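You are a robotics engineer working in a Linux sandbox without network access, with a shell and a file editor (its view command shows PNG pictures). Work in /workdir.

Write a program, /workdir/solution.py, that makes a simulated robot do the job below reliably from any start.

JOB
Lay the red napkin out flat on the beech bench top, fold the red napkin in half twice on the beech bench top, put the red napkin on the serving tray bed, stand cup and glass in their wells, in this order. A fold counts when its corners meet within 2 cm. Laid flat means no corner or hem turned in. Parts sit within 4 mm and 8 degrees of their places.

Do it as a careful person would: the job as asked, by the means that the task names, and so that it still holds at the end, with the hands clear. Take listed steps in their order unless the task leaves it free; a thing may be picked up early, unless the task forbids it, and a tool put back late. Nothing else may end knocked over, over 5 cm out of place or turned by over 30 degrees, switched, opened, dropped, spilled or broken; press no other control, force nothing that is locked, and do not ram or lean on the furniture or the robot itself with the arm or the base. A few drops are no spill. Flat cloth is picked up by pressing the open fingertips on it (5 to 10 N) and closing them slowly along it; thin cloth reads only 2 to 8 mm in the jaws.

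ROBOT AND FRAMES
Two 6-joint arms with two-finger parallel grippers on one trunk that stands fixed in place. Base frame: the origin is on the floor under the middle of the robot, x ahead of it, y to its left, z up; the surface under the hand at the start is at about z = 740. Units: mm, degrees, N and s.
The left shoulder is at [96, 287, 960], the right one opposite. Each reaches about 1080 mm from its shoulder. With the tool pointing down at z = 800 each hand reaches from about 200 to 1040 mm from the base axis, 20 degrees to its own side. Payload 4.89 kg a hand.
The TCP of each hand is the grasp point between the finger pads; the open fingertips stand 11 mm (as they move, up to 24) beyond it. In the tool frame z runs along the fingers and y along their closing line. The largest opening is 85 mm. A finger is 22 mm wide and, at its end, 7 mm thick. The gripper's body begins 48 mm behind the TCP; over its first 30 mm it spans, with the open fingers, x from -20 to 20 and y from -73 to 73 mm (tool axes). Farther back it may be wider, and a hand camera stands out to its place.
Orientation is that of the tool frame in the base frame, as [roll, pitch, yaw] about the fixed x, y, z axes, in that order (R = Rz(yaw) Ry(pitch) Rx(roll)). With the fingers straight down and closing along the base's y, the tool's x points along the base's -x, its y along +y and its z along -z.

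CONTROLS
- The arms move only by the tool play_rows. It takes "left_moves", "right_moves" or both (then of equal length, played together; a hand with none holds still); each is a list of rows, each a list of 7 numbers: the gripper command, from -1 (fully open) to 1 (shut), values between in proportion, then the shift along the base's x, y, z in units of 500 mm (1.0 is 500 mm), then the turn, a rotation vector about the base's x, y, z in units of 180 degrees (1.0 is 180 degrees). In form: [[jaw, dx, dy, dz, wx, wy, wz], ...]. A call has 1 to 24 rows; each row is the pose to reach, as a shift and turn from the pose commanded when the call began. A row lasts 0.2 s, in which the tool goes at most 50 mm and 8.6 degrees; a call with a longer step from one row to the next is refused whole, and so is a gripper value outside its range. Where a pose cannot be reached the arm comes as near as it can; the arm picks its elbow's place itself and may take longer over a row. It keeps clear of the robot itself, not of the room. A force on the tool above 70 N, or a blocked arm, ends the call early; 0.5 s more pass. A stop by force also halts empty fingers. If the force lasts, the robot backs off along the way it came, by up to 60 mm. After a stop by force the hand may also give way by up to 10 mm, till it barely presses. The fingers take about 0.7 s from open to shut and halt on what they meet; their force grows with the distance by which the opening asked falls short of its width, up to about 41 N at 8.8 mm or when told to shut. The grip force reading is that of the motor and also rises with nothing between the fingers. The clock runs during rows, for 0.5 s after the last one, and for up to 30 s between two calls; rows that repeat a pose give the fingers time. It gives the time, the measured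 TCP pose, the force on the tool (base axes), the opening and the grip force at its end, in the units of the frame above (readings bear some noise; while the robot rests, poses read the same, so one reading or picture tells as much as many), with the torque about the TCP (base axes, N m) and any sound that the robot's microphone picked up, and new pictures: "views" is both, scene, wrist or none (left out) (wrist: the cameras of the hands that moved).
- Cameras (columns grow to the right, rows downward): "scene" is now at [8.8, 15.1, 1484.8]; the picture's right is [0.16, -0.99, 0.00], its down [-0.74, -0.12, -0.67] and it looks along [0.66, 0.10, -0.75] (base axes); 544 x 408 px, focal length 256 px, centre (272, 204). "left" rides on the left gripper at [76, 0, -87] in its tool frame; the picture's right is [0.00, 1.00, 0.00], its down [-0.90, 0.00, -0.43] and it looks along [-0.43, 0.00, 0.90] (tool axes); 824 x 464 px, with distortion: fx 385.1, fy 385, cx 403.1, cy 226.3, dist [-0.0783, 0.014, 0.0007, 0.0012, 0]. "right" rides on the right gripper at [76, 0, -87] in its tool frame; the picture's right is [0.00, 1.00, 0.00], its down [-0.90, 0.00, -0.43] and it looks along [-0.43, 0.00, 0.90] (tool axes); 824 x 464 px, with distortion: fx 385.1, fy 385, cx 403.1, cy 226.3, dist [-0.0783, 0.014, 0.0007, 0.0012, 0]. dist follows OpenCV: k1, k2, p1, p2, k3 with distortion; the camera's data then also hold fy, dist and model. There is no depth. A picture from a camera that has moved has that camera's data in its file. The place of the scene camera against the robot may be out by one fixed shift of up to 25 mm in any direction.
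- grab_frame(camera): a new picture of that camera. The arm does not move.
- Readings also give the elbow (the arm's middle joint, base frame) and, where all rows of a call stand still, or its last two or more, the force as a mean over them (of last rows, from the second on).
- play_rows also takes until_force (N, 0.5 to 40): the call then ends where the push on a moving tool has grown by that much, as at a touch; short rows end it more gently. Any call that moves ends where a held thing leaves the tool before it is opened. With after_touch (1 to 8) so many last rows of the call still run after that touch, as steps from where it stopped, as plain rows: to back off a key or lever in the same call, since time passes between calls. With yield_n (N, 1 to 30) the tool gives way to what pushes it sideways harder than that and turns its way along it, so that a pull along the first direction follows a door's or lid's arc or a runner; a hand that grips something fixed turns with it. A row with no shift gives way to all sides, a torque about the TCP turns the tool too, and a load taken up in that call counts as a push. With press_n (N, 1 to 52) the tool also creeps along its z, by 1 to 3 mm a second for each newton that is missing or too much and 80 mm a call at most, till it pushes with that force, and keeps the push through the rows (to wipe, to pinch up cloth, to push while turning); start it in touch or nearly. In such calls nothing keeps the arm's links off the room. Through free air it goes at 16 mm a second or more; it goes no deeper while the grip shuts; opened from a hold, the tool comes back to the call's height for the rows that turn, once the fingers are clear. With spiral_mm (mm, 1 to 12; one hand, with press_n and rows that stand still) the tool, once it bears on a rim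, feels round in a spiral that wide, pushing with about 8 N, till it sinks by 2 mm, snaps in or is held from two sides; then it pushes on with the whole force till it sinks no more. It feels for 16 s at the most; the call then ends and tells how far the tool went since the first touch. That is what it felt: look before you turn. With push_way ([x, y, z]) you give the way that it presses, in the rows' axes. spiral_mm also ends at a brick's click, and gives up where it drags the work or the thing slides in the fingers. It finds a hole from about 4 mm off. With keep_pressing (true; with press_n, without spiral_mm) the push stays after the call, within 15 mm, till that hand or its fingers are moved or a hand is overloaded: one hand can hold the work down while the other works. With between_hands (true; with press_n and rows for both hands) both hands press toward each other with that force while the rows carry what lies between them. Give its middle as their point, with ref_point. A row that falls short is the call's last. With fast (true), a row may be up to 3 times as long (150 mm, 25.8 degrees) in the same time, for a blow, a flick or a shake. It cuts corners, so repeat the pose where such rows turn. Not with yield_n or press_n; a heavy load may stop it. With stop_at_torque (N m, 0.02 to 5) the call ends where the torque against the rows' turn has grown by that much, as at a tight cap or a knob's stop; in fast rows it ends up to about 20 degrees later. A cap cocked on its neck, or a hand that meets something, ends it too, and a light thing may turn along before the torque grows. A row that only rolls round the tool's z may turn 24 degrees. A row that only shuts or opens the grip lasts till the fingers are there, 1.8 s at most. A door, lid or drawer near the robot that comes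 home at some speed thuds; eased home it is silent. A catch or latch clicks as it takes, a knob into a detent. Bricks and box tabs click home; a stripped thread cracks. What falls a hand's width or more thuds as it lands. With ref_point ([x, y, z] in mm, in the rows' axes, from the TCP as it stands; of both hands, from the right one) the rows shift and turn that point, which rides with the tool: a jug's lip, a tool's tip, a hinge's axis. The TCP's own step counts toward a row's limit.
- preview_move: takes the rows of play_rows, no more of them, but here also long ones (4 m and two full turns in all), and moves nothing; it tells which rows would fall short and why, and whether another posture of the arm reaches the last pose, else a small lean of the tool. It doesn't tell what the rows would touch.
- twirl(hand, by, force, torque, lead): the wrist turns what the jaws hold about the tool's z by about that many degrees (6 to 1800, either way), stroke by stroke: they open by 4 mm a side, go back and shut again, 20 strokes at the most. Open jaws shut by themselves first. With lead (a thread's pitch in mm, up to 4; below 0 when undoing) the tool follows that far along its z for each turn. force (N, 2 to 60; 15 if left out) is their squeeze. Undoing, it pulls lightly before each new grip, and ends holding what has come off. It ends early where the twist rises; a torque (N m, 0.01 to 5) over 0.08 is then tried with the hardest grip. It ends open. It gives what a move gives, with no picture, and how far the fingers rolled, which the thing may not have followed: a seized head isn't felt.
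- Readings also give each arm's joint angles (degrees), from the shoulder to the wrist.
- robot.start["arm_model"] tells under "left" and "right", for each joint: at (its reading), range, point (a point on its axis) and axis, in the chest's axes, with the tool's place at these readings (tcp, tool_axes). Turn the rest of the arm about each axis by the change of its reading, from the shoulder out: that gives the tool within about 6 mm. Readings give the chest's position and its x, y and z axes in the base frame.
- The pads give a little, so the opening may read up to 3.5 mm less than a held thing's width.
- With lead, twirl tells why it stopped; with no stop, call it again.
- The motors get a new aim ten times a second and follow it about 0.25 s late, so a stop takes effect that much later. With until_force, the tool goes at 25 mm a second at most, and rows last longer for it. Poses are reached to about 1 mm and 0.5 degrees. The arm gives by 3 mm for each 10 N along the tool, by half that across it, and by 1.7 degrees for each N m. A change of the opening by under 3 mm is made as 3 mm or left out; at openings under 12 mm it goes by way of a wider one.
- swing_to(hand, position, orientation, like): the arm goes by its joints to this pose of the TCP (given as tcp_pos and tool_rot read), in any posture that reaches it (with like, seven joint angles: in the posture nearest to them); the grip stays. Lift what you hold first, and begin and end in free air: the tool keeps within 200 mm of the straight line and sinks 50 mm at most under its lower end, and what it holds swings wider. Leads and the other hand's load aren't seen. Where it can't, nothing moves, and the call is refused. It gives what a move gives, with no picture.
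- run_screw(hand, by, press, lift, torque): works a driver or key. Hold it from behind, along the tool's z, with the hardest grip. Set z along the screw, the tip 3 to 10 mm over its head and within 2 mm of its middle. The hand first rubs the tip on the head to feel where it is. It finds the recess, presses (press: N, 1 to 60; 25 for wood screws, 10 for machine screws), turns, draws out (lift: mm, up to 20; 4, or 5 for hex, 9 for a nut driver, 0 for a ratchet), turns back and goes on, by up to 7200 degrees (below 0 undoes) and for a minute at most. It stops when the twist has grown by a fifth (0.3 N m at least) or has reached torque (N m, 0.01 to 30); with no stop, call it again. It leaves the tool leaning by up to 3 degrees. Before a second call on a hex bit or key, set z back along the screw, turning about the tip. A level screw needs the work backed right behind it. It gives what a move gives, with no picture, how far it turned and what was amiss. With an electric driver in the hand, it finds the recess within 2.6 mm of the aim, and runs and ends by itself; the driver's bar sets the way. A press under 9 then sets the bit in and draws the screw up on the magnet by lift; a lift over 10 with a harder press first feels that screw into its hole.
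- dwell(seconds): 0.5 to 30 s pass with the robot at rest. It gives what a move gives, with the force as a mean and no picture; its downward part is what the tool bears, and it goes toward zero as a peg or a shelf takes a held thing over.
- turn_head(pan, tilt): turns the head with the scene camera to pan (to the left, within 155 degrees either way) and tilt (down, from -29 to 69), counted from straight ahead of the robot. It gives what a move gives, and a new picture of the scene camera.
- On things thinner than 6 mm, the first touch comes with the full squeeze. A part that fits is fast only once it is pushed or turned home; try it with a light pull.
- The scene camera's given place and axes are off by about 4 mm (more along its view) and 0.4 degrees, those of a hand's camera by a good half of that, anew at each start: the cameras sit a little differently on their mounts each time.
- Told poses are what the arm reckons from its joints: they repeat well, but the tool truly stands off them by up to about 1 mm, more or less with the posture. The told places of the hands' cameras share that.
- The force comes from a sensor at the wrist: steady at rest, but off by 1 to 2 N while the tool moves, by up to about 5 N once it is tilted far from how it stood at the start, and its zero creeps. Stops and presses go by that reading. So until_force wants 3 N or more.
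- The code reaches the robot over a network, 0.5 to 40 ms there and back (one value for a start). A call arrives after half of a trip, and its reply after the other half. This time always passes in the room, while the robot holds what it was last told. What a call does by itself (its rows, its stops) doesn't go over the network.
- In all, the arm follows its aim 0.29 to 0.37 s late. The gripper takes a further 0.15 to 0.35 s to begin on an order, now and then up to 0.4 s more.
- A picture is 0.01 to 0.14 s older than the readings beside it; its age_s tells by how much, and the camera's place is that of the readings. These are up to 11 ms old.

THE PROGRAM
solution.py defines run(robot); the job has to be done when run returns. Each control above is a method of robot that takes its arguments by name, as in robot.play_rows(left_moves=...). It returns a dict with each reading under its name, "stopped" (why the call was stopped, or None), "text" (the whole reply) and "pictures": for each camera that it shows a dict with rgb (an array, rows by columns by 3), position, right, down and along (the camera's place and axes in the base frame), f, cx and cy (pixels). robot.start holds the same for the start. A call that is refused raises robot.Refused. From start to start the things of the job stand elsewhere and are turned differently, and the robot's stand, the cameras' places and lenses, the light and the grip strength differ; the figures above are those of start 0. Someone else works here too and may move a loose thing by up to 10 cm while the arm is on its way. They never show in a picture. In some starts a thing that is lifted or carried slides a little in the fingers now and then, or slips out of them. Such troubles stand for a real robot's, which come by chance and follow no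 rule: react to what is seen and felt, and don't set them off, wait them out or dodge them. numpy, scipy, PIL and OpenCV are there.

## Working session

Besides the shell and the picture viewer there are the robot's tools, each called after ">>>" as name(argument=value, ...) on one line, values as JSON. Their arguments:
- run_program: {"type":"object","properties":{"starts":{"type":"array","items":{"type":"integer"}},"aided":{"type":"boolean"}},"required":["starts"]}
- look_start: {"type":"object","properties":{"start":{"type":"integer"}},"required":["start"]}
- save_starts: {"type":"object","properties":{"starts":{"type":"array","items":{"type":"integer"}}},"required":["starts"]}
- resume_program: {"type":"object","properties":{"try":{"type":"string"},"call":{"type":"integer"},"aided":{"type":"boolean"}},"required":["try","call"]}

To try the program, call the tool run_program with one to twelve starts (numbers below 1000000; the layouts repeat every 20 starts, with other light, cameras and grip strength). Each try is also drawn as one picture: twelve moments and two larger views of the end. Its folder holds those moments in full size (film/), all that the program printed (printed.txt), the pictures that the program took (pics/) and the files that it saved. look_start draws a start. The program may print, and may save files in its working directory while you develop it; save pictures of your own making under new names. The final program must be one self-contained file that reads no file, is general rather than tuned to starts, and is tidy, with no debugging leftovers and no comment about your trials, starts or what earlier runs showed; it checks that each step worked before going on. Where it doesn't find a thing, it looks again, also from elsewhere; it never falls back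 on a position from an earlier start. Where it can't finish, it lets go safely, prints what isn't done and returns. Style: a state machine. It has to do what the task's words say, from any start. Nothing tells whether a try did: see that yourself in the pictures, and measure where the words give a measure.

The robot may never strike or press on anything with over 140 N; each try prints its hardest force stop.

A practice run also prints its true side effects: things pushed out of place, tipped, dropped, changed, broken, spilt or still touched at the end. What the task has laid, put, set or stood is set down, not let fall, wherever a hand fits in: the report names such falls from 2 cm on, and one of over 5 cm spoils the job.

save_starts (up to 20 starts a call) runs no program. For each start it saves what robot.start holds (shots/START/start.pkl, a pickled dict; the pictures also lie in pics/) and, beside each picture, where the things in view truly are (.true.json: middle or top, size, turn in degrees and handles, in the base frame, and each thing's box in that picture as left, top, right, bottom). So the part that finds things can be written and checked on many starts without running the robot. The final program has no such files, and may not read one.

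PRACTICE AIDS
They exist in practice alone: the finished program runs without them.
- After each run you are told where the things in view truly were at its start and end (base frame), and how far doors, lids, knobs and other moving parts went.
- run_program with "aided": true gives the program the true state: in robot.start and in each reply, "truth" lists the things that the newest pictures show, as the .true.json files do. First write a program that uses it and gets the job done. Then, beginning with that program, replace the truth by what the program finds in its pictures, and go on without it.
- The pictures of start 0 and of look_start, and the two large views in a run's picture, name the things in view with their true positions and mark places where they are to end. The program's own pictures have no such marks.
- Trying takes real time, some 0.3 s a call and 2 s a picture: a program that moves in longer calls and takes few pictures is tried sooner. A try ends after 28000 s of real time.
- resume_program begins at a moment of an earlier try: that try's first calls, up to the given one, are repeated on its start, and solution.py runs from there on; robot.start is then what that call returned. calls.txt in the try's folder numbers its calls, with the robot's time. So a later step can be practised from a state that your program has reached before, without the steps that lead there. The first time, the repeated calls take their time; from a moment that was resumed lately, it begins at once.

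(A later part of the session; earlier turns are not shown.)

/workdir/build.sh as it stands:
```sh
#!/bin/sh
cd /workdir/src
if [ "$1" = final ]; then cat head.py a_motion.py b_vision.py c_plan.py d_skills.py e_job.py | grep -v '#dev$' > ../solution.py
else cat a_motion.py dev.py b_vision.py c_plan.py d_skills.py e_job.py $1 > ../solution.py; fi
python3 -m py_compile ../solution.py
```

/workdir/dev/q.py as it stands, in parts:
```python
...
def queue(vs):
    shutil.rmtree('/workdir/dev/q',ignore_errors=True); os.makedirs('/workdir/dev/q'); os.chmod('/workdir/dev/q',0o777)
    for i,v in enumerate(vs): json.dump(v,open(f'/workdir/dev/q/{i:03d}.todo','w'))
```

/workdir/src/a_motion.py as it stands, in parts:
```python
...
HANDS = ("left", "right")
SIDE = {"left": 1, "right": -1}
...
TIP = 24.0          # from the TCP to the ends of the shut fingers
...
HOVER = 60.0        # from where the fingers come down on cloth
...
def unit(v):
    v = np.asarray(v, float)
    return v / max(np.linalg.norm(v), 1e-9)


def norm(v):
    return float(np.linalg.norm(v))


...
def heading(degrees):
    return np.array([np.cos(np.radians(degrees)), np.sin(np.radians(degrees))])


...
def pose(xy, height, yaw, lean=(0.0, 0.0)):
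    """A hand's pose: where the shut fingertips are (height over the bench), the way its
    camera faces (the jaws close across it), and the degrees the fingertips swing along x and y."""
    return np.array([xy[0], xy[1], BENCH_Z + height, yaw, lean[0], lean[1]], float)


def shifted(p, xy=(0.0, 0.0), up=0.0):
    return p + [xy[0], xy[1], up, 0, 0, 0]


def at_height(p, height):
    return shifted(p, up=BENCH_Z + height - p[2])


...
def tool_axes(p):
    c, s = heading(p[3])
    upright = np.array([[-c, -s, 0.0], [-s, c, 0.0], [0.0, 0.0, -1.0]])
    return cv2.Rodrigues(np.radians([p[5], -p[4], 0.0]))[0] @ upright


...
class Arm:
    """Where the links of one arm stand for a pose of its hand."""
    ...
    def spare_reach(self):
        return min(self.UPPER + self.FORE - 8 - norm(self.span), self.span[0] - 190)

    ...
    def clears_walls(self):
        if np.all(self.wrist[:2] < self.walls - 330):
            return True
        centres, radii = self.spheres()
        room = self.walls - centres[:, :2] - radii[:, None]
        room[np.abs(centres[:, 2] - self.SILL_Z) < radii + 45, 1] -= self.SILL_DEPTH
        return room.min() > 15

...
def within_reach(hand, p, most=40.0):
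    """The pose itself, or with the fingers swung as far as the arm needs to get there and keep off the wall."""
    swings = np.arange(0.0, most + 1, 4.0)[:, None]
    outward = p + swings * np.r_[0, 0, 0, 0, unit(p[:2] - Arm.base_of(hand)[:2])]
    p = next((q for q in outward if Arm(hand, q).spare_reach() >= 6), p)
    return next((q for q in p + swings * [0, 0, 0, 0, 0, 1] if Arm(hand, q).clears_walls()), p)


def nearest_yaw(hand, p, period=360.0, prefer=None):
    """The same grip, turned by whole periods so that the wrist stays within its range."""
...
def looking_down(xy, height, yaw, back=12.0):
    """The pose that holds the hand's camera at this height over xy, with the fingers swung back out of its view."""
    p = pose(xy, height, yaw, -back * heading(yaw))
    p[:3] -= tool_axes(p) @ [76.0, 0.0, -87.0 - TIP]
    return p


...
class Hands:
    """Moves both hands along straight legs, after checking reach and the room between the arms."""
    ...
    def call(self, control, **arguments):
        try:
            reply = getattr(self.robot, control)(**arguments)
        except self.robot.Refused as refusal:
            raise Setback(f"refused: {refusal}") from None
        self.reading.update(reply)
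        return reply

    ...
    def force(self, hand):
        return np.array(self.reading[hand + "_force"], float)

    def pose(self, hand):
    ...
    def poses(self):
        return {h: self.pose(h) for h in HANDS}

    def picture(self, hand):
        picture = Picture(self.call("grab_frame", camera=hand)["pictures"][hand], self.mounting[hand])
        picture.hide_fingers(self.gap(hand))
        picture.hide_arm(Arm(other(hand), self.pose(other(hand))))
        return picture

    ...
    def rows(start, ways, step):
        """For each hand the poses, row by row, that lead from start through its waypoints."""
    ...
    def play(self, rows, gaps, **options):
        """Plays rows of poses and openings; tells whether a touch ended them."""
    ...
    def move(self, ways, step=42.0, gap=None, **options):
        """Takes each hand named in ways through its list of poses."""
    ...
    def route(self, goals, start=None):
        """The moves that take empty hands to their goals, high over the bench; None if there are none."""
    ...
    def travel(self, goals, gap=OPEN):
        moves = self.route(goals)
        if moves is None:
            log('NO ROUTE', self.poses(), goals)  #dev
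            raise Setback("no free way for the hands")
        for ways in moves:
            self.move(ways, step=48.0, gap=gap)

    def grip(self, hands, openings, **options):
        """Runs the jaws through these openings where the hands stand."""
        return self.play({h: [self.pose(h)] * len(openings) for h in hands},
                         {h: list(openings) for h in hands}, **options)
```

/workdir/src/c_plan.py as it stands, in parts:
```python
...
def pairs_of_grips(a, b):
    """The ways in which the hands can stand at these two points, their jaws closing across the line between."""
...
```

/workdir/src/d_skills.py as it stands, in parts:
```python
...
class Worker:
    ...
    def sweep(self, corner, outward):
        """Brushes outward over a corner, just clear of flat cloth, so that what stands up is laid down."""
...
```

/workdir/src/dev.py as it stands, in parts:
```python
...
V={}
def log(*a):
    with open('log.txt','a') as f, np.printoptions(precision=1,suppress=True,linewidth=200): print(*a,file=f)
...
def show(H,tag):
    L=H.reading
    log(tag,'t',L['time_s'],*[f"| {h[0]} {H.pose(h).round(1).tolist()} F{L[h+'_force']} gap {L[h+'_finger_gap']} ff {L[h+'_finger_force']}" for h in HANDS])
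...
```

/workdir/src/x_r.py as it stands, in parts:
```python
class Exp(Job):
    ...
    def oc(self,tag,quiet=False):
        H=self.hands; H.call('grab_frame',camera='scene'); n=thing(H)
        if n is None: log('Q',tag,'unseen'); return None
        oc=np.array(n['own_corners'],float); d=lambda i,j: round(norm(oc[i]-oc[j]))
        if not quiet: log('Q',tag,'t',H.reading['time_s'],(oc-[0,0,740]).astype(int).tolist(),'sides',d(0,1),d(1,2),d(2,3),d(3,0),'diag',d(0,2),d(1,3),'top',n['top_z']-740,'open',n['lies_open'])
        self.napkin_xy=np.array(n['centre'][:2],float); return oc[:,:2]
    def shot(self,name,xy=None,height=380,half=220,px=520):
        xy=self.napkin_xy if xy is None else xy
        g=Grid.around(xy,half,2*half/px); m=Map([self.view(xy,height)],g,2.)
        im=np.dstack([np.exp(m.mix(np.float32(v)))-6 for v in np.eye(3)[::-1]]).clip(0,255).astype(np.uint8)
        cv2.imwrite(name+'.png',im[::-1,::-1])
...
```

View /workdir/dev/m.png

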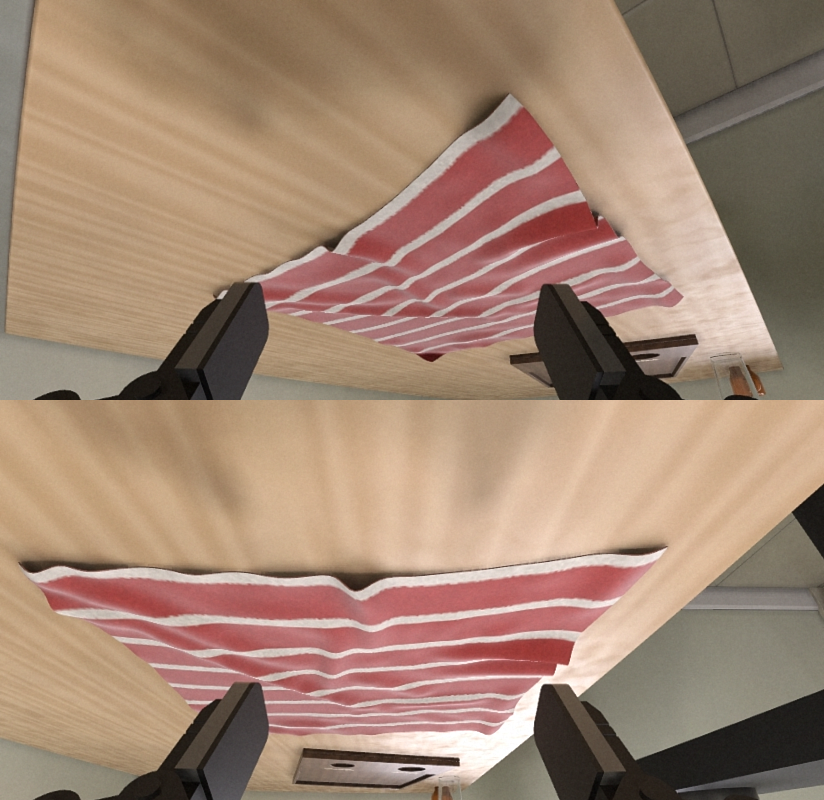

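```bash
cd /workdir/runs; ls 009_start9/pics | tail -6; for r in 009 010 011; do cat ${r}_start9/printed.txt | tail -5 | cut -c1-260; done; sed -n '/^def run/,$p' 010_start9/solution.py | cut -c1-200; python3 -c "
import cv2,numpy as np,glob
ims=[]
for r in ('009','010','011'):
    fs=sorted(glob.glob(r+'_start9/pics/*.png'))[-2:]; print(fs)
    ims.append(np.hstack([cv2.resize(cv2.imread(f),(620,350)) for f in fs]))
cv2.imwrite('/workdir/dev/m.png',np.vstack(ims))"
```

```text
060_right.json
060_right.png
062_left.json
062_left.png
062_right.json
062_right.png
def run(robot):
    v=variant()
    b=Bot(robot); b.frame('scene')
    oc=corners(b)[:,:2]
    A=oc[0]; B=oc[3]; u=unit(B-A); n=np.array([-u[1],u[0]]); n*=np.sign(n[0]); yaw=ang(n)
    if v['k']=='edge':
        sp={'left':(A+u*v['inset']+n*v['along'],lean(down(yaw),-u,v['roll'])),'right':(B-u*v['inset']+n*v['along'],lean(down(yaw),u,v['roll']))}
    else:
        sp={'left':(A+unit(u+n)*v['inset'],down(yaw-45)),'right':(B+unit(-u+n)*v['inset'],down(yaw+45))}
    g=v['gap']
    pinch2(b,sp,gap=g,gs=[g*k for k in v.get('gs',(.67,.33,0))],force=v.get('force',7),views='wrist'); T(b,'pinched')
    route(b,{h:[(b.pos(h)+[30,0,110],b.rot(h))] for h in HANDS},step=25,views='wrist'); T(b,'up'); b.show('up')
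['009_start9/pics/062_left.png', '009_start9/pics/062_right.png']
['010_start9/pics/063_left.png', '010_start9/pics/063_right.png']
['011_start9/pics/063_left.png', '011_start9/pics/063_right.png']
```

View /workdir/dev/m.png

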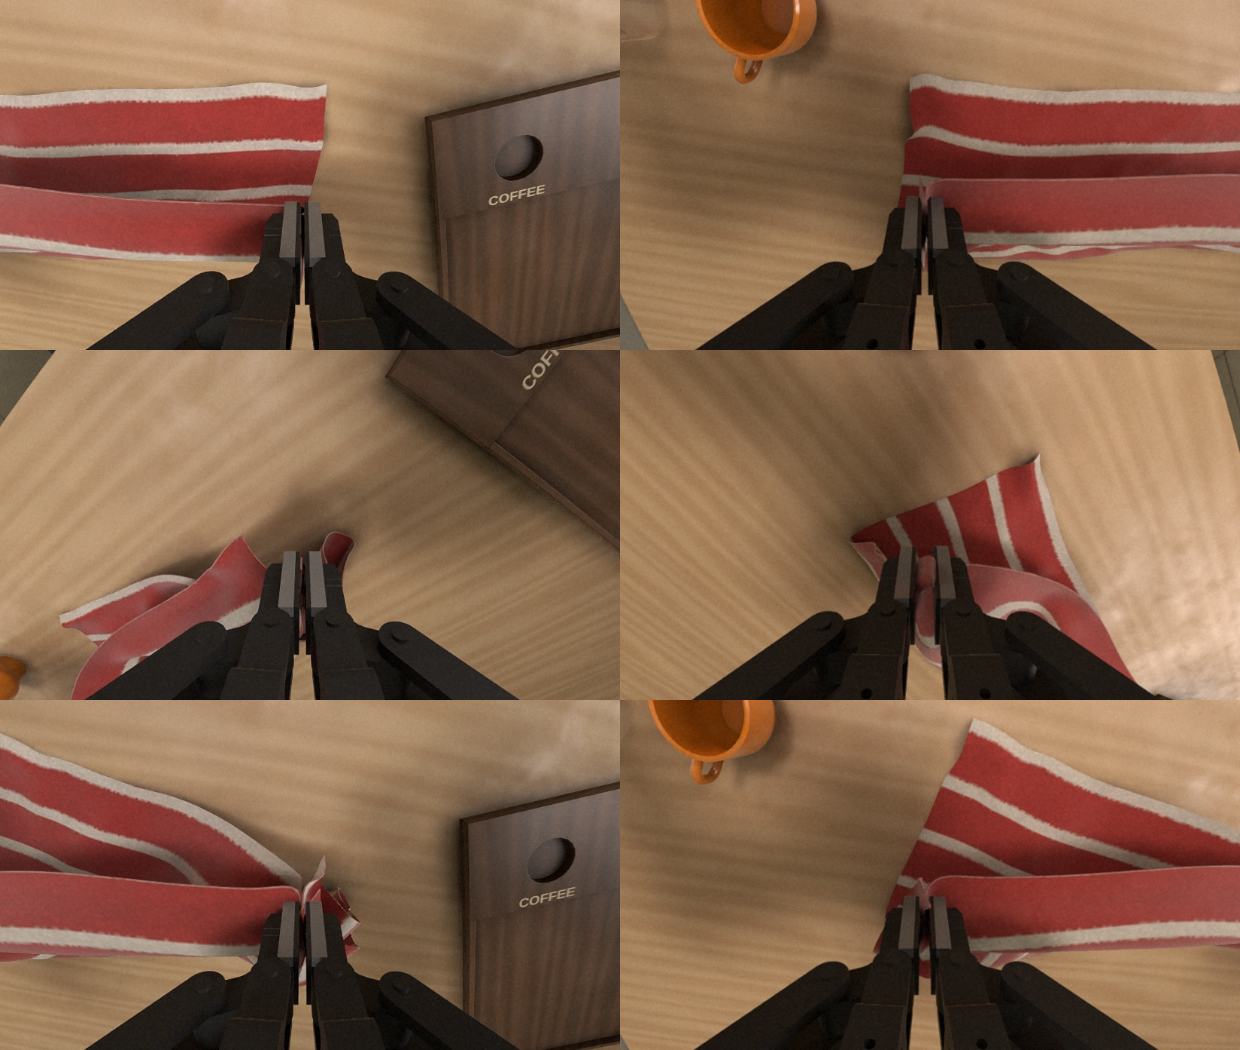

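```bash
cd /workdir/runs; for r in 034 035 036 037; do grep -v -E '^(variant|T )' ${r}_start9/log.txt | cut -c1-200; done; for r in 032 033 038 039 040 041 044 045 046; do echo "# $r"; grep -E '^(variant|T hang|T off|gaps)' ${r}_start9/log.txt | cut -c1-170; done
```

```text
(44, 31, 20, 10, 15) l gap 9.9 9.9 z up [ 1. 97.] | offs before [-3.  4.] up [52. 13.] after [9. 6.] z [5. 5.] len 353 316
(44, 31, 20, 10, 15) r gap 5.1 2.9 z up [ 75. 106.] | offs before [-30.  16.] up [ 3. 12.] after [-14.  10.] z [4. 9.] len 329 305
(44, 31, 20, 10, 15) l gap 1.9 1.9 z up [ 6. 96.] | offs before [11.  7.] up [57.  7.] after [12.  0.] z [5. 2.] len 338 293
(44, 31, 20, 10, 15) r gap 8.8 8.3 z up [ 76. 121.] | offs before [-36.  20.] up [-4.  8.] after [-4.  9.] z [1. 8.] len 324 310
(44, 31, 20, 5, 15) l gap 3.2 3.2 z up [ 97. 106.] | offs before [11.  1.] up [ 8. -2.] after [11.  3.] z [1. 1.] len 333 276
(44, 31, 20, 5, 15) r gap 3.5 3.5 z up [ 74. 104.] | offs before [-51.  26.] up [-8.  7.] after [24. 17.] z [1. 1.] len 279 293
(72, 45, 20, 10, 15) l gap 3.2 3.2 z up [93. 96.] | offs before [-3.  4.] up [-2.  6.] after [-24.   8.] z [1. 1.] len 305 312
(72, 45, 20, 10, 15) r gap 4.8 4.8 z up [ 98. 107.] | offs before [-16.   7.] up [-9.  6.] after [-16.  13.] z [1. 1.] len 315 311
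(72, 45, 20, 10, 15) l gap 3.2 3.2 z up [90. 89.] | offs before [-12.  14.] up [-1. 14.] after [-4. 22.] z [1. 1.] len 303 285
(72, 45, 20, 10, 15) r gap 6.7 3.5 z up [ 83. 106.] | offs before [-21.  17.] up [-3. 16.] after [-9. 16.] z [1. 1.] len 300 300
(60, 45, 20, 10, 15) l gap 5.1 3.2 z up [89. 86.] | offs before [-10.  19.] up [ 3. 24.] after [-9. 34.] z [1. 1.] len 284 278
(60, 45, 20, 10, 15) r gap 4.0 4.0 z up [90. 99.] | offs before [-13.  22.] up [14. 11.] after [19. 21.] z [ 1. 10.] len 279 313
# 032
variant {'ina': 18, 'inb': 26, 'd2': -1, 'gap2': 44, 'tilt': 25, 'path': [[30, 190, 0.6], [130, 135, 0.6], [240, 28, 1], [265, 10, 1]], 'back': 130, 'hl': 0.6}
T hang t 146.8 [[795, 82, 776], [806, 75, 771], [802, 69, 782], [795, 65, 790]] open 0.08 top 955.0 pairs [11.4 13.2 24.1]
T off t 153.5 [[674, 61, 741], [693, 49, 744], [682, 39, 744], [639, 56, 743]] open 0.27 top 773.0 pairs [14.9 22.7 54.5]
# 033
variant {'ina': 14, 'inb': 18, 'd2': -1, 'gap2': 44, 'tilt': 25, 'path': [[30, 190, 0.6], [130, 135, 0.6], [240, 28, 1], [265, 10, 1]], 'back': 130, 'hl': 0.6}
T hang t 147.1 [[797, 169, 741], [829, 142, 742], [804, 59, 783], [786, 83, 775]] open 0.12 top 954.0 pairs [ 31.   41.9 118. ]
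T off t 153.8 [[737, 173, 741], [736, 133, 748], [690, 46, 741], [687, 79, 741]] open 0.34 top 772.0 pairs [ 33.1  40.6 135.4]
# 038
variant {'ina': 18, 'inb': 22, 'd2': -1, 'gap2': 80, 'tilt': 25, 'path': [[30, 190, 0.6], [130, 135, 0.6], [240, 28, 1], [265, 10, 1]], 'back': 130, 'hl': 0.6, 'apart': 0
gaps [3.2, 9.6]
T hang t 151.0 [[776, 173, 746], [806, 156, 759], [795, 76, 804], [794, 63, 815]] open 0.08 top 978.0 pairs [ 17.1  36.9 131.1]
T off t 157.7 [[721, 176, 751], [719, 150, 750], [678, 59, 741], [654, 51, 743]] open 0.32 top 770.0 pairs [ 25.4  26.1 142. ]
# 039
variant {'ina': 18, 'inb': 22, 'd2': -1, 'gap2': 72, 'tilt': 25, 'path': [[30, 190, 0.6], [130, 135, 0.6], [240, 28, 1], [265, 10, 1]], 'back': 130, 'hl': 0.6, 'apart': 0
gaps [2.9, 2.9]
T hang t 155.2 [[780, 110, 772], [803, 66, 805], [805, 60, 809], [790, 82, 798]] open 0.07 top 975.0 pairs [ 7.5 21.8 67. ]
T off t 162.1 [[701, 106, 744], [680, 57, 741], [676, 47, 741], [675, 76, 741]] open 0.29 top 767.0 pairs [10.8 19.6 64.1]
# 040
variant {'ina': 18, 'inb': 22, 'd2': -1, 'gap2': 52, 'tilt': 25, 'path': [[30, 190, 0.6], [130, 135, 0.6], [240, 28, 1], [265, 10, 1]], 'back': 130, 'hl': 0.6, 'apart': 0
gaps [3.2, 9.9]
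T hang t 153.6 [[742, 212, 741], [791, 188, 741], [795, 78, 790], [790, 63, 799]] open 0.1 top 963.0 pairs [ 18.2  54.6 166.9]
T off t 160.3 [[740, 222, 741], [735, 203, 755], [692, 65, 743], [642, 50, 750]] open 0.34 top 771.0 pairs [ 24.1  52.7 198.2]
# 041
variant {'ina': 18, 'inb': 20, 'd2': -1, 'gap2': 85, 'tilt': 0, 'path': [[30, 190, 0.6], [130, 135, 0.6], [240, 28, 1], [265, 14, 1]], 'back': 110, 'la': 0, 'lb': 55, 'fl
gaps [2.9, 2.4]
T hang t 152.8 [[757, 86, 777], [781, 82, 778], [783, 59, 799], [759, 66, 792]] open 0.07 top 965.0 pairs [24.4 25.1 43.5]
T off t 159.8 [[653, 73, 741], [658, 64, 749], [639, 38, 741], [626, 52, 742]] open 0.29 top 772.0 pairs [13.  19.1 37.7]
# 044
variant {'ina': 18, 'inb': 40, 'd2': -1, 'gap2': 52, 'tilt': 25, 'path': [[30, 190, 0.6], [130, 135, 0.6], [240, 28, 1], [265, 10, 1]], 'back': 120, 'hl': 0.6, 'apart': 0
gaps [2.4, 2.9]
T hang t 153.5 [[768, 70, 774], [791, 81, 773], [789, 70, 782], [767, 63, 788]] open 0.06 top 955.0 pairs [14.4 15.7 33.5]
T off t 160.3 [[658, 59, 741], [687, 75, 741], [681, 61, 742], [661, 53, 745]] open 0.27 top 769.0 pairs [ 7.8 15.3 34.3]
# 045
variant {'ina': 18, 'inb': 40, 'd2': -1, 'gap2': 76, 'tilt': 25, 'path': [[30, 190, 0.6], [130, 135, 0.6], [240, 28, 1], [265, 10, 1]], 'back': 120, 'hl': 0.6, 'apart': 0
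gaps [2.9, 2.9]
T hang t 158.4 [[777, 83, 773], [795, 76, 791], [794, 69, 799], [778, 71, 785]] open 0.06 top 969.0 pairs [10.7 17.  34.1]
T off t 165.3 [[683, 71, 744], [674, 66, 744], [667, 57, 746], [671, 64, 741]] open 0.27 top 763.0 pairs [ 4.7  9.5 21.4]
# 046
variant {'ina': 18, 'inb': 40, 'd2': -1, 'gap2': 64, 'tilt': 25, 'path': [[30, 190, 0.6], [130, 135, 0.6], [240, 28, 1], [265, 10, 1]], 'back': 120, 'hl': 0.6, 'apart': 0
gaps [2.9, 2.9]
T hang t 153.1 [[776, 77, 774], [799, 76, 777], [794, 55, 800], [771, 58, 792]] open 0.07 top 969.0 pairs [23.2 24.5 38.5]
T off t 160.0 [[678, 65, 741], [684, 65, 753], [665, 41, 752], [635, 54, 751]] open 0.28 top 760.0 pairs [13.4 29.4 50.3]
```

```bash
cd /workdir; cat > src/x_h.py <<'E'

_poss=Arm.is_possible
def _p(self):
    return self.spare_reach()>=0 and abs(self.roll)<=171 and self.clears_walls()
Arm.is_possible=_p
def jaw_pose(xy,z,yaw,tilt,g):
    a=np.radians(tilt); drop=57-np.sqrt(57**2-max(g/2-5,0)**2)
    d=g/2*np.array([np.cos(a),np.sin(a)])+drop*np.array([np.sin(a),-np.cos(a)])
    return pose(np.asarray(xy)+[d[0],0],z+d[1],yaw,(tilt,0))
def crop(H,name,hands=HANDS):
    ims=[np.uint8(H.picture(h).rgb[20:400,200:610,::-1]) for h in hands]; cv2.imwrite(name+'.png',np.vstack(ims))
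def drag(E,H,spots,goals,press=4):
    g={h:nearest_yaw(h,pose(spots[h],0,90*SIDE[h])) for h in HANDS}
    H.travel({h:at_height(p,40) for h,p in g.items()},gap=0.0)
    H.move({h:[at_height(p,6)] for h,p in g.items()},step=20); H.grip(HANDS,[0]*5,press_n=press)
    H.move({h:[shifted(H.pose(h),goals[h]-spots[h])] for h in HANDS},step=8,press_n=press)
    H.move({h:[at_height(H.pose(h),40)] for h in HANDS})
def face_grip(E,H,xe,ys,L,tag='',pics=True):
    a,g,deep=V['tilt'],V['g'],V['deep']; s,c=np.sin(np.radians(a)),np.cos(np.radians(a))
    P=lambda h,x,z,g=g: jaw_pose((xe+x,ys[h]),z,90*SIDE[h],a,g)
    H.travel({h:P(h,-L-12,30) for h in HANDS},gap=g)
    H.move({h:[P(h,-L-12,-deep),P(h,min(-L+deep*s/c,-5),-deep)] for h in HANDS},step=12)
    if pics: crop(H,tag+'a')
    x0=min(-L+deep*s/c,-5); way=[(x0+dx,-deep+dz) for dx,dz in V['arc']]
    H.move({h:[P(h,x,z) for x,z in way] for h in HANDS},step=5)
    if pics: crop(H,tag+'b')
    x,z=way[-1]; gs=[g*k for k in (0.8,0.6,0.4,0.2,0,0,0,0)]
    H.play({h:[P(h,x,z,g)]+[P(h,x,z,q) for q in gs[:-1]] for h in HANDS},{h:gs for h in HANDS}); show(H,'face')
    if pics: crop(H,tag+'c')
def carry(E,H,goals,length,tag='',pics=True):
    S=H.poses(); ways={}
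    for h in HANDS:
        def at(t,z,tilt,dx=0): return within_reach(h,pose(S[h][:2]+t*(goals[h]-S[h][:2])+[dx,0],z,S[h][3],(tilt,0)))
        ways[h]=[at(0.2,0.24*length,10),at(0.42,0.42*length,0),at(0.62,0.38*length,-15),at(0.9,0.15*length,-V['back'])]
        last=ways[h][-1]
    H.move(ways,step=25); E.oc('hover')
    if pics: crop(H,tag+'d')
    H.move({h:[within_reach(h,pose(goals[h],V['end'],S[h][3],(-V['back'],0)))] for h in HANDS},step=10); E.oc('down')
    if pics: crop(H,tag+'e')
    R=H.poses(); gs=[12,20,28,28,28]
    H.play({h:[shifted(R[h],up=0.35*q*np.sin(np.radians(V['back']))+1) for q in gs] for h in HANDS},{h:gs for h in HANDS})
    H.move({h:[shifted(H.pose(h),(25,0),6),shifted(H.pose(h),(35,0),60)] for h in HANDS},step=10); oc=E.oc('off')
    if pics: crop(H,tag+'f')
    return oc
E
cat > src/x_e4.py <<'E'
def experiment(E,H):
    for x,y,a in ((290,165,0),(290,165,15),(290,165,25),(290,70,15),(290,70,25),(340,165,25),(340,165,35),(340,70,35)):
        for h in ['left']:
            now=H.pose(h); p=pose((x,y),-3,90,(a,0)); rows=[]
            for q in (at_height(p,150),p):
                goal=tool_axes(q); axes=tool_axes(now)
                rows.append([0,*((q[:3]-TIP*goal[:,2])-(now[:3]-TIP*axes[:,2]))/500,*Rotation.from_matrix(goal@axes.T).as_rotvec()/np.pi])
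            log(x,y,a,round(Arm(h,p).span[0]),H.call('preview_move',left_moves=rows)['text'][:200].replace('\n',' '))
    xe=435; L=V['L']; oc=E.oc('start'); near={'left':oc[2],'right':oc[3]}
    ins=lambda h: np.array([L+17,-22*SIDE[h]])
    drag(E,H,{h:near[h]+ins(h) for h in HANDS},{h:np.array([xe-L,near[h][1]])+ins(h) for h in HANDS}); oc=E.oc('edge')
    face_grip(E,H,xe,{'left':oc[2,1]-14,'right':oc[3,1]+14},L); oc=E.oc('gripped')
    carry(E,H,{'left':oc[1]+[-10,-14]+[12,12],'right':oc[0]+[-10,14]},350); E.shot('s1')
E
./build.sh "x_r.py x_h.py x_e4.py"; cd dev; python3 -c "from q import queue; queue([{'L':25,'tilt':25,'g':64,'deep':18,'arc':[[3,12],[12,24]],'back':35,'end':12}])"
```

```text
(no output)
```

>>> resume_program(try="051_start4", call=114, aided=true)

```text
start 4: the program ran to its end; ended at 272 s after 28 calls; force stops 0; side effects: et napkin is still touched; picture: runs/058_start4/film.png
truly, at the start (base frame, mm): red napkin middle [834.0, -132.0, 747.0], its own corners [[769.0, -12.0, 741.0], [893.0, -176.0, 755.0], [840.0, -86.0, 752.0], [960.0, -114.0, 749.0]], 36% lying open; beech bench top top [830.0, 300.0, 740.0], turned 90.0 degrees; serving tray bed top [685.0, 521.0, 746.0], turned 163.0 degrees; serving tray middle [673.0, 481.0, 747.0], turned 163.0 degrees; orange demitasse cup middle [550.0, -47.0, 767.0], turned 2.0 degrees; small water glass middle [626.0, -195.0, 778.0], turned 71.0 degrees; almond cookie box middle [535.0, -370.0, 759.0], turned -3.0 degrees; shipping label middle [775.0, -425.0, 815.0], turned -90.0 degrees; sugar cube box middle [658.0, -420.0, 755.0], turned -87.0 degrees
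truly, at the end (base frame, mm): red napkin middle [589.0, 2.0, 751.0], its own corners [[748.0, -188.0, 741.0], [740.0, 145.0, 756.0], [510.0, 174.0, 837.0], [462.0, -157.0, 744.0]], 80% lying open; beech bench top top [830.0, 300.0, 740.0], turned 90.0 degrees; serving tray middle [673.0, 481.0, 747.0], turned 163.0 degrees; small water glass middle [499.0, 572.0, 778.0], turned 121.0 degrees; almond cookie box middle [535.0, -370.0, 759.0], turned -3.0 degrees; ground coffee pack middle [535.0, -465.0, 760.0], turned 2.0 degrees; shipping label middle [775.0, -425.0, 815.0], turned -90.0 degrees; label feeder middle [805.0, -425.0, 777.0], turned -90.0 degrees
variant {'L': 25, 'tilt': 25, 'g': 64, 'deep': 18, 'arc': [[3, 12], [12, 24]], 'back': 35, 'end': 12}
290 165 0 216 left hand would fall short: row 1, 2 (row 1: joint 6 at its end (1 is at the shoulder); short by 77.0 mm and 75.0 degrees; another posture of the arm reaches the last pose)
290 165 15 173 every row is in reach
290 165 25 153 every row is in reach
290 70 15 263 every row is in reach
290 70 25 248 every row is in reach
340 165 25 181 every row is in reach
340 165 35 165 every row is in reach
340 70 35 257 every row is in reach
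Q start t 249.3 [[793, -184, 1], [779, 149, 16], [450, 180, 1], [454, -176, 1]] sides 334 331 356 339 diag 500 460 top 16.0 open 0.99
Q edge t 261.8 [[750, -188, 1], [740, 145, 16], [425, 180, -17], [429, -175, -21]] sides 333 319 355 322 diag 491 448 top 16.0 open 0.94
face t 270.3 | l [430.9, 165.7, 747.0, 90.0, 25.1, 0.3] F[-0.2, 1.4, -0.3] gap 1.9 ff 23.7 | r [430.2, -161.0, 746.0, -90.0, 25.1, -0.0] F[2.0, 0.1, 0.1] gap 0.7 ff 23.9
Q gripped t 270.3 [[750, -188, 1], [740, 145, 16], [432, 179, 4], [421, -166, -22]] sides 333 310 346 331 diag 486 447 top 16.0 open 0.93
SETBACK stopped: stopped in row 7 (right hand): the held thing left the tool; the commanded pose is now the measured one END
```

```bash
cd /workdir/runs/058_start4; python3 -c "
import cv2,numpy as np
cv2.imwrite('/workdir/dev/m.png',np.hstack([cv2.imread(f'{i}.png') for i in 'abc']))"
```

```text
(no output)
```

View /workdir/dev/m.png

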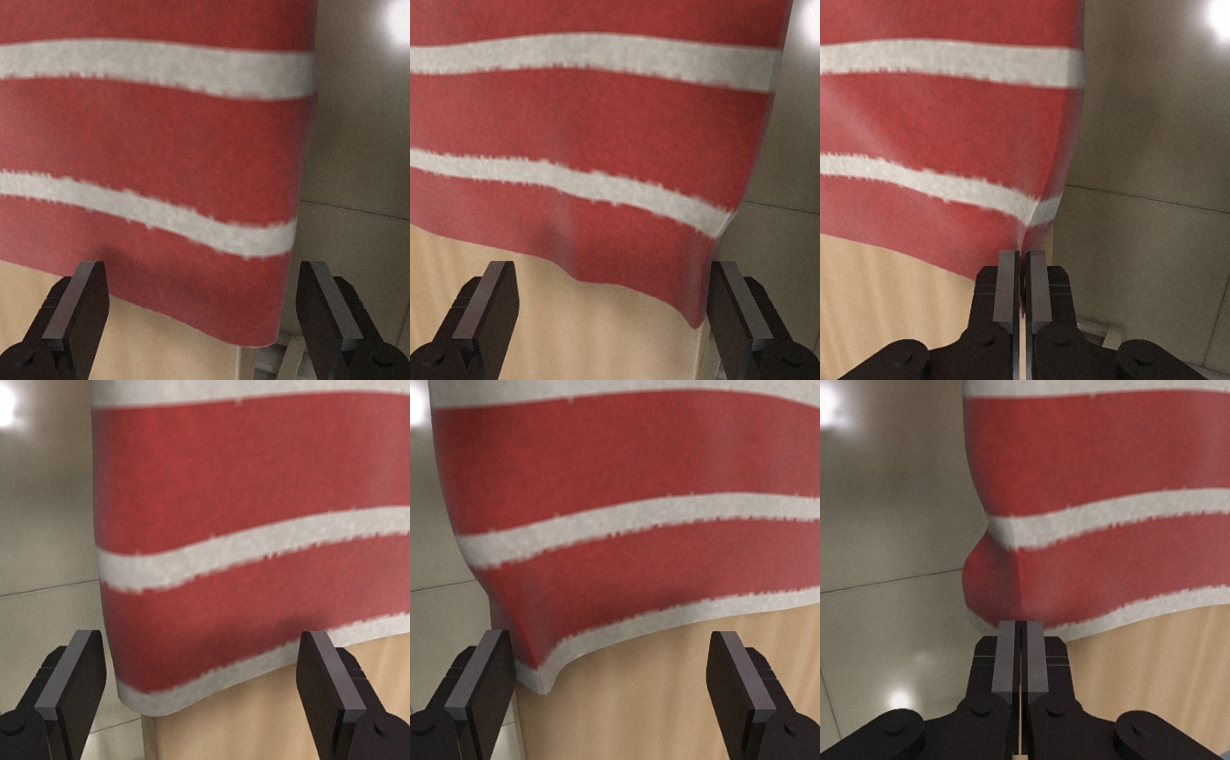

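```bash
cd /workdir/runs; for r in 042 043; do cat ${r}_start9/log.txt | cut -c1-200; done; for r in 044 045 046; do grep -E 'T pinched|^pinched|T up' ${r}_start9/log.txt | cut -c1-220; done; cat ../src/x_f6.py
```

```text
variant {'op': 72, 'inb': 20, 'off': 0, 'end': 0}
T start t 132.3 [[483, 44, 741], [842, 73, 743], [845, 69, 743], [493, 38, 743]] open 0.52 top 755.0 pairs [  5.   11.8 362.9]
12 t 148.9 | l [664.7, 74.5, 743.3, -85.1, 0.9, -9.9] F[-1.0, 1.3, 9.4] gap 8.0 ff 2.3 | r [670.1, -1.5, 786.0, 94.9, -3.9, 45.1] F[-1.3, 0.6, -2.3] gap 85.1 ff 0.0
0 t 151.2 | l [665.3, 74.5, 743.1, -85.6, 1.1, -9.9] F[0.3, -0.8, 10.7] gap 3.2 ff 28.9 | r [670.1, -1.5, 786.0, 94.9, -3.9, 45.1] F[-1.2, 0.6, -2.3] gap 85.1 ff 0.0
T pinched t 151.2 [[532, 12, 741], [808, 41, 741], [806, 35, 742], [546, 8, 742]] open 0.46 top 777.0 pairs [  6.4  14.6 277.5]
25 t 152.5 | l [663.3, 76.3, 760.2, -85.0, 0.7, -10.0] F[-0.1, 0.4, -0.3] gap 3.2 ff 28.4 | r [670.2, -1.5, 785.8, 94.9, -3.9, 45.1] F[-0.8, 0.5, -2.4] gap 85.1 ff 0.0
T 25 t 152.5 [[533, 12, 741], [800, 37, 741], [799, 31, 742], [547, 7, 742]] open 0.45 top 794.0 pairs [  6.2  14.9 268.2]
60 t 154.1 | l [663.5, 75.5, 800.3, -85.0, 0.7, -10.1] F[-0.5, 0.2, -0.4] gap 3.2 ff 28.7 | r [670.2, -1.5, 785.8, 94.9, -3.9, 45.1] F[-0.9, 0.7, -2.4] gap 85.1 ff 0.1
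T 60 t 154.1 [[559, 1, 741], [778, 24, 741], [775, 19, 742], [575, -2, 742]] open 0.4 top 833.0 pairs [  5.9  16.3 220.2]
variant {'op': 72, 'inb': 20, 'off': 4, 'end': 4}
T start t 132.3 [[483, 44, 741], [842, 73, 743], [845, 69, 743], [493, 38, 743]] open 0.52 top 755.0 pairs [  5.   11.8 362.9]
12 t 148.6 | l [668.8, 75.8, 742.9, -85.1, 1.2, -10.1] F[0.2, -0.6, 10.8] gap 9.9 ff 2.3 | r [670.1, -1.6, 786.3, 95.0, -3.7, 45.0] F[-1.0, -0.1, -1.9] gap 85.1 ff 0.1
0 t 150.8 | l [669.5, 76.0, 743.0, -85.1, 1.1, -9.8] F[-0.1, 1.7, 10.9] gap 3.2 ff 11.7 | r [670.1, -1.6, 786.3, 95.0, -3.7, 45.0] F[-1.1, 0.1, -2.0] gap 85.1 ff 0.0
T pinched t 150.8 [[524, 17, 741], [810, 45, 741], [809, 40, 742], [539, 12, 743]] open 0.46 top 771.0 pairs [  5.2  15.9 287.4]
25 t 152.2 | l [666.8, 76.1, 760.2, -85.0, 0.7, -10.0] F[-0.3, 0.3, -0.2] gap 3.2 ff 11.3 | r [670.3, -1.6, 786.2, 95.0, -3.8, 44.9] F[-1.1, 0.0, -2.0] gap 85.1 ff 0.0
T 25 t 152.2 [[523, 17, 741], [808, 43, 741], [806, 38, 742], [538, 12, 743]] open 0.46 top 789.0 pairs [  5.5  15.9 286.2]
60 t 153.7 | l [667.2, 76.4, 799.9, -85.5, 0.5, -10.0] F[-0.1, 0.2, -0.1] gap 3.2 ff 11.4 | r [670.3, -1.6, 786.2, 95.0, -3.8, 44.9] F[-1.2, 0.3, -1.8] gap 85.1 ff 0.0
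T 60 t 153.7 [[540, 14, 741], [787, 34, 741], [785, 29, 742], [557, 9, 742]] open 0.41 top 828.0 pairs [  5.5  17.7 247.8]
pinched t 147.9 | l [656.7, 212.8, 741.7, -85.3, 0.5, -0.5] F[0.8, -1.4, 10.2] gap 8.0 ff 17.0 | r [666.0, 96.3, 742.5, 94.8, -0.1, 0.2] F[-2.2, 0.9, 9.8] gap 3.2 ff 16.5
pinched t 152.7 | l [656.3, 212.8, 744.4, -85.3, 0.4, -0.3] F[-0.1, -0.9, 9.2] gap 6.1 ff 33.7 | r [666.7, 96.2, 742.6, 94.8, 0.2, 0.3] F[0.8, -1.0, 9.5] gap 4.8 ff 8.2
pinched t 147.5 | l [657.1, 212.7, 741.5, -84.9, 0.4, -0.6] F[-0.3, -0.6, 9.7] gap 2.9 ff 13.8 | r [666.1, 96.8, 742.6, 94.8, 0.2, 0.3] F[0.3, 1.3, 9.5] gap 2.9 ff 13.6
def short(op): return 13.0*(op/85.0)**2.4
def run(robot):
    v=variant(); H=Hands(robot); oc=truth(H,'start')[:,:2]
    A=(oc[1]+oc[2])/2; B=(oc[0]+oc[3])/2; M=(A+B)/2; u=unit(A-B); d=left_of(u)
    M=M+u*v.get('off',0); op=v['gap2']
    a,b=M+d*(176-v['ina']),M+d*v['inb']; w=d; e=u*v['d2']
    sp={'left':pose(a,0,bearing(-w),-w*v['la']),'right':pose(b,0,bearing(w),w*v['lb'])}
    sp={'left':pose(a,0,bearing(-w),-w*v['la']),'right':pose(b,0,bearing(-w),w*v['lb'])} if v.get('flip') else sp
    sp={h:nearest_yaw(h,p) for h,p in sp.items()}; log(sp)
    H.move({'left':[pose(a+[0,150],150,sp['left'][3]/2)],'right':[pose(b-[0,150],150,sp['right'][3]/2)]}); go(H,sp,100)
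    def at(h,o,z):
        p=sp[h]; lean=norm(p[4:]); q=at_height(p,z+11*np.sin(np.radians(lean))); q[:2]+=tool_axes(p)[:2,2]*short(o); q[2]+=tool_axes(p)[2,2]*short(op); return q
    H.move({h:[at(h,op,45),at(h,op,7)] for h in HANDS},gap=op); show(H,'low')
    ops=[op]*6+list(np.arange(op,11,-10)[1:])+[0]*5
    H.play({h:[at(h,o,7) for o in ops] for h in HANDS},{h:ops for h in HANDS},press_n=v.get('force',10),push_way=[0,0,-1]); show(H,'pinched')
    H.call('grab_frame',camera='left'); H.call('grab_frame',camera='right')
    oc=lay(H,HANDS,e,v,v.get('back',110))[:,:2]
    H.move({'left':[pose([550,450],250,0)],'right':[pose(oc.mean(0)+e*87,230,0,(-10,0))]},gap=85,views='wrist')
```

```bash
cd /workdir; cat >> src/x_r.py <<'E'
def stretch(E,a,b,amount,press=4):
    H=E.hands
    for grips in pairs_of_grips(a,b):
        hover={h:at_height(p,HOVER) for h,p in grips.items()}
        if H.route(hover) is None: continue
        H.travel(hover,gap=0.0); H.move({h:[at_height(p,4)] for h,p in grips.items()},step=25.0)
        H.grip(HANDS,[0]*5,press_n=press); w=unit(grips['left'][:2]-grips['right'][:2])
        H.move({h:[shifted(p,SIDE[h]*w*amount/2)] for h,p in H.poses().items()},step=2.0,press_n=press)
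        log('stretch',round(amount),'F',((H.force('right')[:2]-H.force('left')[:2])@w/2).round(1)); E.oc('held')
        H.move({h:[at_height(p,HOVER)] for h,p in H.poses().items()}); return
def low(E,name,yaws=(45,135),hand='right',dist=300,z=110):
    H=E.hands; ims=[]
    for yaw in yaws:
        p=nearest_yaw(hand,looking_down(E.napkin_xy-dist*heading(yaw),z,yaw,-35))
        try: H.travel({hand:p})
        except Setback: continue
        ims.append(np.uint8(H.picture(hand).rgb[:340,:,::-1])[::-1,::-1])
    if ims: cv2.imwrite(name+'.png',np.vstack(ims))
E
cat > src/x_e5.py <<'E'
def experiment(E,H):
    oc=E.oc('start')
    E.sweep(oc[1]+unit(oc[1]-oc[3])*16,unit(oc[1]-oc[3])); oc=E.oc('swept')
    for _ in range(3):
        d=[norm(oc[0]-oc[2]),norm(oc[1]-oc[3])]; k=int(np.argmin(d))
        if d[k]>497: break
        u=unit(oc[k]-oc[k+2]); stretch(E,oc[k]-28*u,oc[k+2]+28*u,min(507-d[k],25)); oc=E.oc('free')
    H.travel({'left':Hands.REST['left']}); low(E,'low',(45,90)); E.shot('s1')
E
./build.sh "x_r.py x_e5.py"; cd dev; python3 -c "from q import queue; queue([{}])"
```

```text
(no output)
```

>>> resume_program(try="051_start4", call=114, aided=true)

```text
start 4: the program ran to its end; ended at 299 s after 33 calls; force stops 0; side effects: none; picture: runs/059_start4/film.png
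truly, at the start (base frame, mm): red napkin middle [834.0, -132.0, 747.0], its own corners [[769.0, -12.0, 741.0], [893.0, -176.0, 755.0], [840.0, -86.0, 752.0], [960.0, -114.0, 749.0]], 36% lying open; beech bench top top [830.0, 300.0, 740.0], turned 90.0 degrees; serving tray bed top [685.0, 521.0, 746.0], turned 163.0 degrees; serving tray middle [673.0, 481.0, 747.0], turned 163.0 degrees; orange demitasse cup middle [550.0, -47.0, 767.0], turned 2.0 degrees; small water glass middle [626.0, -195.0, 778.0], turned 71.0 degrees; almond cookie box middle [535.0, -370.0, 759.0], turned -3.0 degrees; shipping label middle [775.0, -425.0, 815.0], turned -90.0 degrees; sugar cube box middle [658.0, -420.0, 755.0], turned -87.0 degrees
truly, at the end (base frame, mm): red napkin middle [623.0, 5.0, 741.0], its own corners [[794.0, -173.0, 741.0], [797.0, 170.0, 757.0], [453.0, 178.0, 741.0], [451.0, -177.0, 741.0]], 97% lying open; beech bench top top [830.0, 300.0, 740.0], turned 90.0 degrees; serving tray bed top [685.0, 521.0, 746.0], turned 163.0 degrees; serving tray middle [673.0, 481.0, 747.0], turned 163.0 degrees; orange demitasse cup middle [493.0, 743.0, 767.0], turned 60.0 degrees; small water glass middle [499.0, 572.0, 778.0], turned 121.0 degrees
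truly, parts that move: brown carton left wall turns from 90 (shut) to 0 (open) degrees: 2 at the start, 2 to 2 on the way, 2 at the end
variant {}
Q start t 249.3 [[793, -184, 1], [779, 149, 16], [450, 180, 1], [454, -176, 1]] sides 334 331 356 339 diag 500 460 top 16.0 open 0.99
Q swept t 255.9 [[793, -184, 1], [789, 159, 18], [450, 180, 1], [454, -176, 1]] sides 343 340 356 339 diag 500 474 top 18.0 open 0.99
stretch 25 F 2.2
Q held t 264.9 [[787, -179, 1], [797, 167, 18], [451, 175, 1], [438, -184, 1]] sides 347 347 359 349 diag 488 502 top 18.0 open 0.98
Q free t 265.9 [[787, -177, 1], [796, 166, 17], [453, 175, 1], [448, -179, 1]] sides 343 343 354 339 diag 485 490 top 17.0 open 0.96
stretch 22 F 1.4
Q held t 274.6 [[797, -183, 1], [790, 163, 18], [443, 183, 0], [448, -178, 1]] sides 346 348 361 349 diag 509 483 top 18.0 open 0.99
Q free t 275.7 [[796, -182, 1], [790, 163, 18], [447, 181, 1], [448, -178, 1]] sides 345 344 359 348 diag 504 483 top 18.0 open 0.99
stretch 24 F 1.8
Q held t 284.6 [[792, -177, 1], [797, 169, 18], [451, 176, 1], [438, -185, 1]] sides 346 346 361 354 diag 491 504 top 18.0 open 0.99
Q free t 285.6 [[794, -173, 1], [797, 170, 17], [453, 178, 1], [451, -177, 1]] sides 343 344 355 343 diag 489 490 top 17.0 open 0.97
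```

```bash
cd /workdir/runs/059_start4; python3 -c "
import cv2,numpy as np
a=cv2.imread('low.png'); b=cv2.imread('s1.png'); b=np.pad(b,((0,a.shape[0]-b.shape[0]),(0,0),(0,0))) if a.shape[0]>b.shape[0] else b[:a.shape[0]]
cv2.imwrite('/workdir/dev/m.png',np.hstack([a,b]))"
```

```text
(no output)
```

View /workdir/dev/m.png

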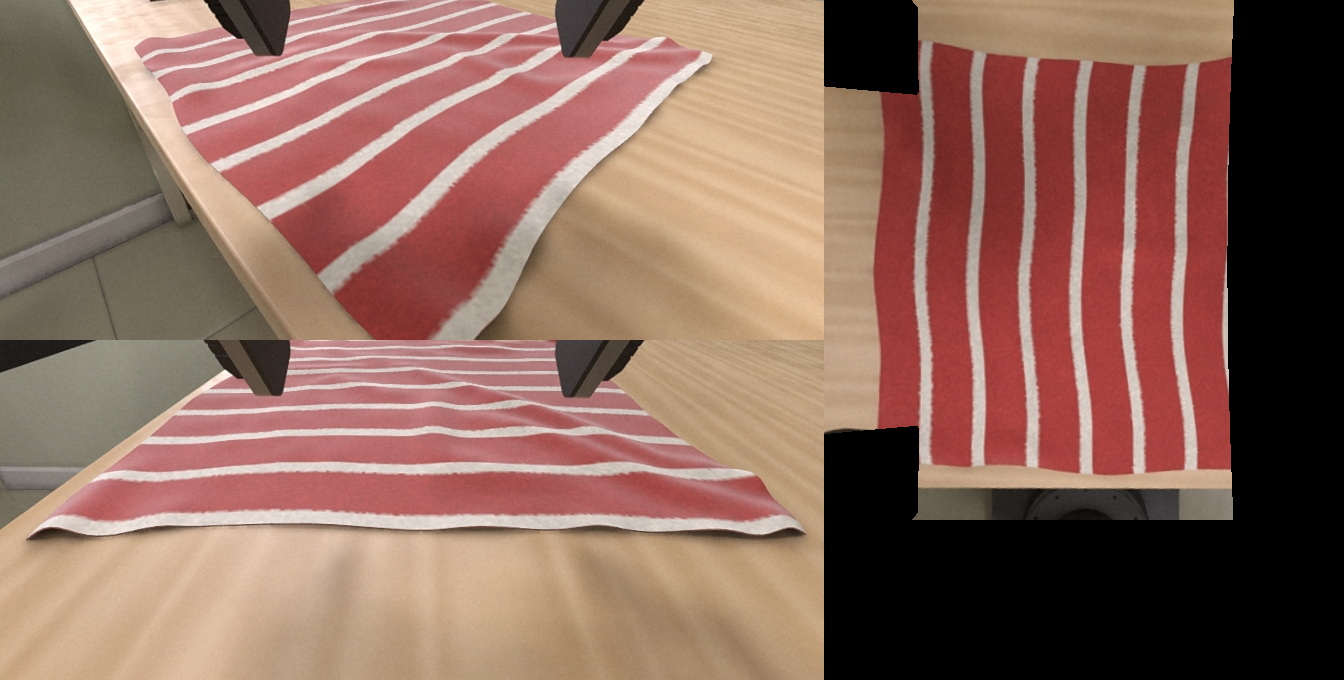

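```bash
cd /workdir/runs; for d in 052_start*; do head -3 $d/log.txt | cut -c1-200; cat $d/printed.txt | cut -c1-200; done; grep -h '^T inspected' 053_start*/log.txt 051_start*/log.txt | awk '{print}' | python3 -c "
import sys,re,numpy as np
Z=[]
for l in sys.stdin:
    oc=np.array(eval(l[l.index('[['):l.index(']]')+2])); o=float(l.split('open')[1].split()[0])
    if o>0.93: Z.append(oc[:,2]-740)
Z=np.array(Z); print(len(Z),(Z>6).mean(0),Z.mean(0))"; for s in 2 3 5 11 13 14 16; do echo $s; grep -E '^(T insp|== (rel|smo|squ|first))' 053_start$s/log.txt | python3 -c "
import sys,numpy as np
out=[]
for l in sys.stdin:
    if l[0]=='=': out.append(l.split()[1][:3]); continue
    oc=np.array(eval(l[l.index('[['):l.index(']]')+2])); o=float(l.split('open')[1].split()[0]); n=np.linalg.norm
    out.append(f'{o} {(oc[:,2]-740).tolist()} {n(oc[0]-oc[2]):.0f}/{n(oc[1]-oc[3]):.0f}' if o>0.7 else str(o))
print(' | '.join(out))"; done
```

```text
variant {'look': 1, 'sweeps': [[4, 0], [4, 2]]}
[[793.0, -184.0, 741.0], [779.0, 149.0, 756.0], [450.0, 180.0, 741.0], [454.0, -176.0, 741.0]]
[ WARN:0@614.085] global loadsave.cpp:1063 imwrite_ Unsupported depth image for selected encoder is fallbacked to CV_8U.
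end [ 0.   0.1 -0.6] 4.0 [791. 160. 757.]
4 0 [[793.0, -184.0, 741.0], [791.0, 160.0, 757.0], [450.0, 180.0, 741.0], [454.0, -176.0, 741.0]]
end [-1.4 -1.9  2.9] 1.2 [816. 188. 740.]
4 2 [[803.0, -166.0, 743.0], [798.0, 164.0, 757.0], [465.0, 189.0, 741.0], [458.0, -169.0, 741.0]]
44 [0.40909091 0.65909091 0.34090909 0.18181818] [ 5.81818182 10.86363636  4.38636364  3.22727273]
2
0.36 | 0.88 [1, 2, 3, 1] 491/394 | rel | 0.94 [7, 3, 12, 3] 501/474 | squ | 0.99 [7, 1, 7, 3] 504/497 | smo | 0.99 [7, 1, 7, 3] 504/496 | squ | 0.99 [7, 1, 7, 3] 504/497 | squ | 1.0 [7, 1, 7, 3] 504/497 | fir
3
0.36 | 0.85 [10, 2, 1, 1] 449/432 | rel | 0.99 [4, 11, 1, 1] 507/470 | smo | 0.99 [4, 10, 1, 1] 507/472 | rel | 0.99 [7, 15, 1, 1] 507/473 | smo | 0.99 [5, 15, 1, 1] 510/473 | squ | 1.0 [5, 12, 1, 1] 504/485 | fir
5
0.36 | 0.69 | rel | 0.94 [5, 1, 14, 7] 500/479 | rel | 0.99 [1, 1, 13, 15] 497/474 | smo | 0.99 [1, 1, 11, 15] 504/474 | squ | 1.0 [2, 1, 11, 12] 503/492 | squ | 1.0 [2, 1, 11, 13] 503/492 | fir
11
0.36 | 0.86 [38, 8, 1, 8] 422/403 | rel | 0.98 [4, 21, 1, 1] 503/475 | smo | 0.98 [4, 21, 1, 1] 503/479 | squ | 1.0 [4, 11, 1, 1] 505/492 | rel | 0.99 [8, 12, 1, 5] 501/482 | smo | 1.0 [8, 11, 1, 2] 501/492 | fir
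13
0.36 | 0.9 [12, 10, 1, 1] 453/459 | rel | 0.99 [12, 10, 1, 1] 507/464 | smo
14
0.36 | 0.36 | 0.97 [16, 16, 1, 1] 502/467 | rel | 1.0 [9, 13, 1, 2] 506/471 | rel | 0.98 [17, 15, 1, 1] 500/476 | squ | 1.0 [11, 13, 1, 1] 503/489 | fir
16
0.36 | 0.84 [21, 19, 1, 1] 466/346 | rel | 0.98 [9, 21, 2, 0] 499/466 | smo | 0.98 [9, 16, 2, 0] 499/475 | rel | 0.98 [15, 26, 1, 1] 502/471 | smo | 0.98 [15, 26, 1, 1] 502/472 | squ | 1.0 [12, 20, 1, 1] 503/485 | fir
```

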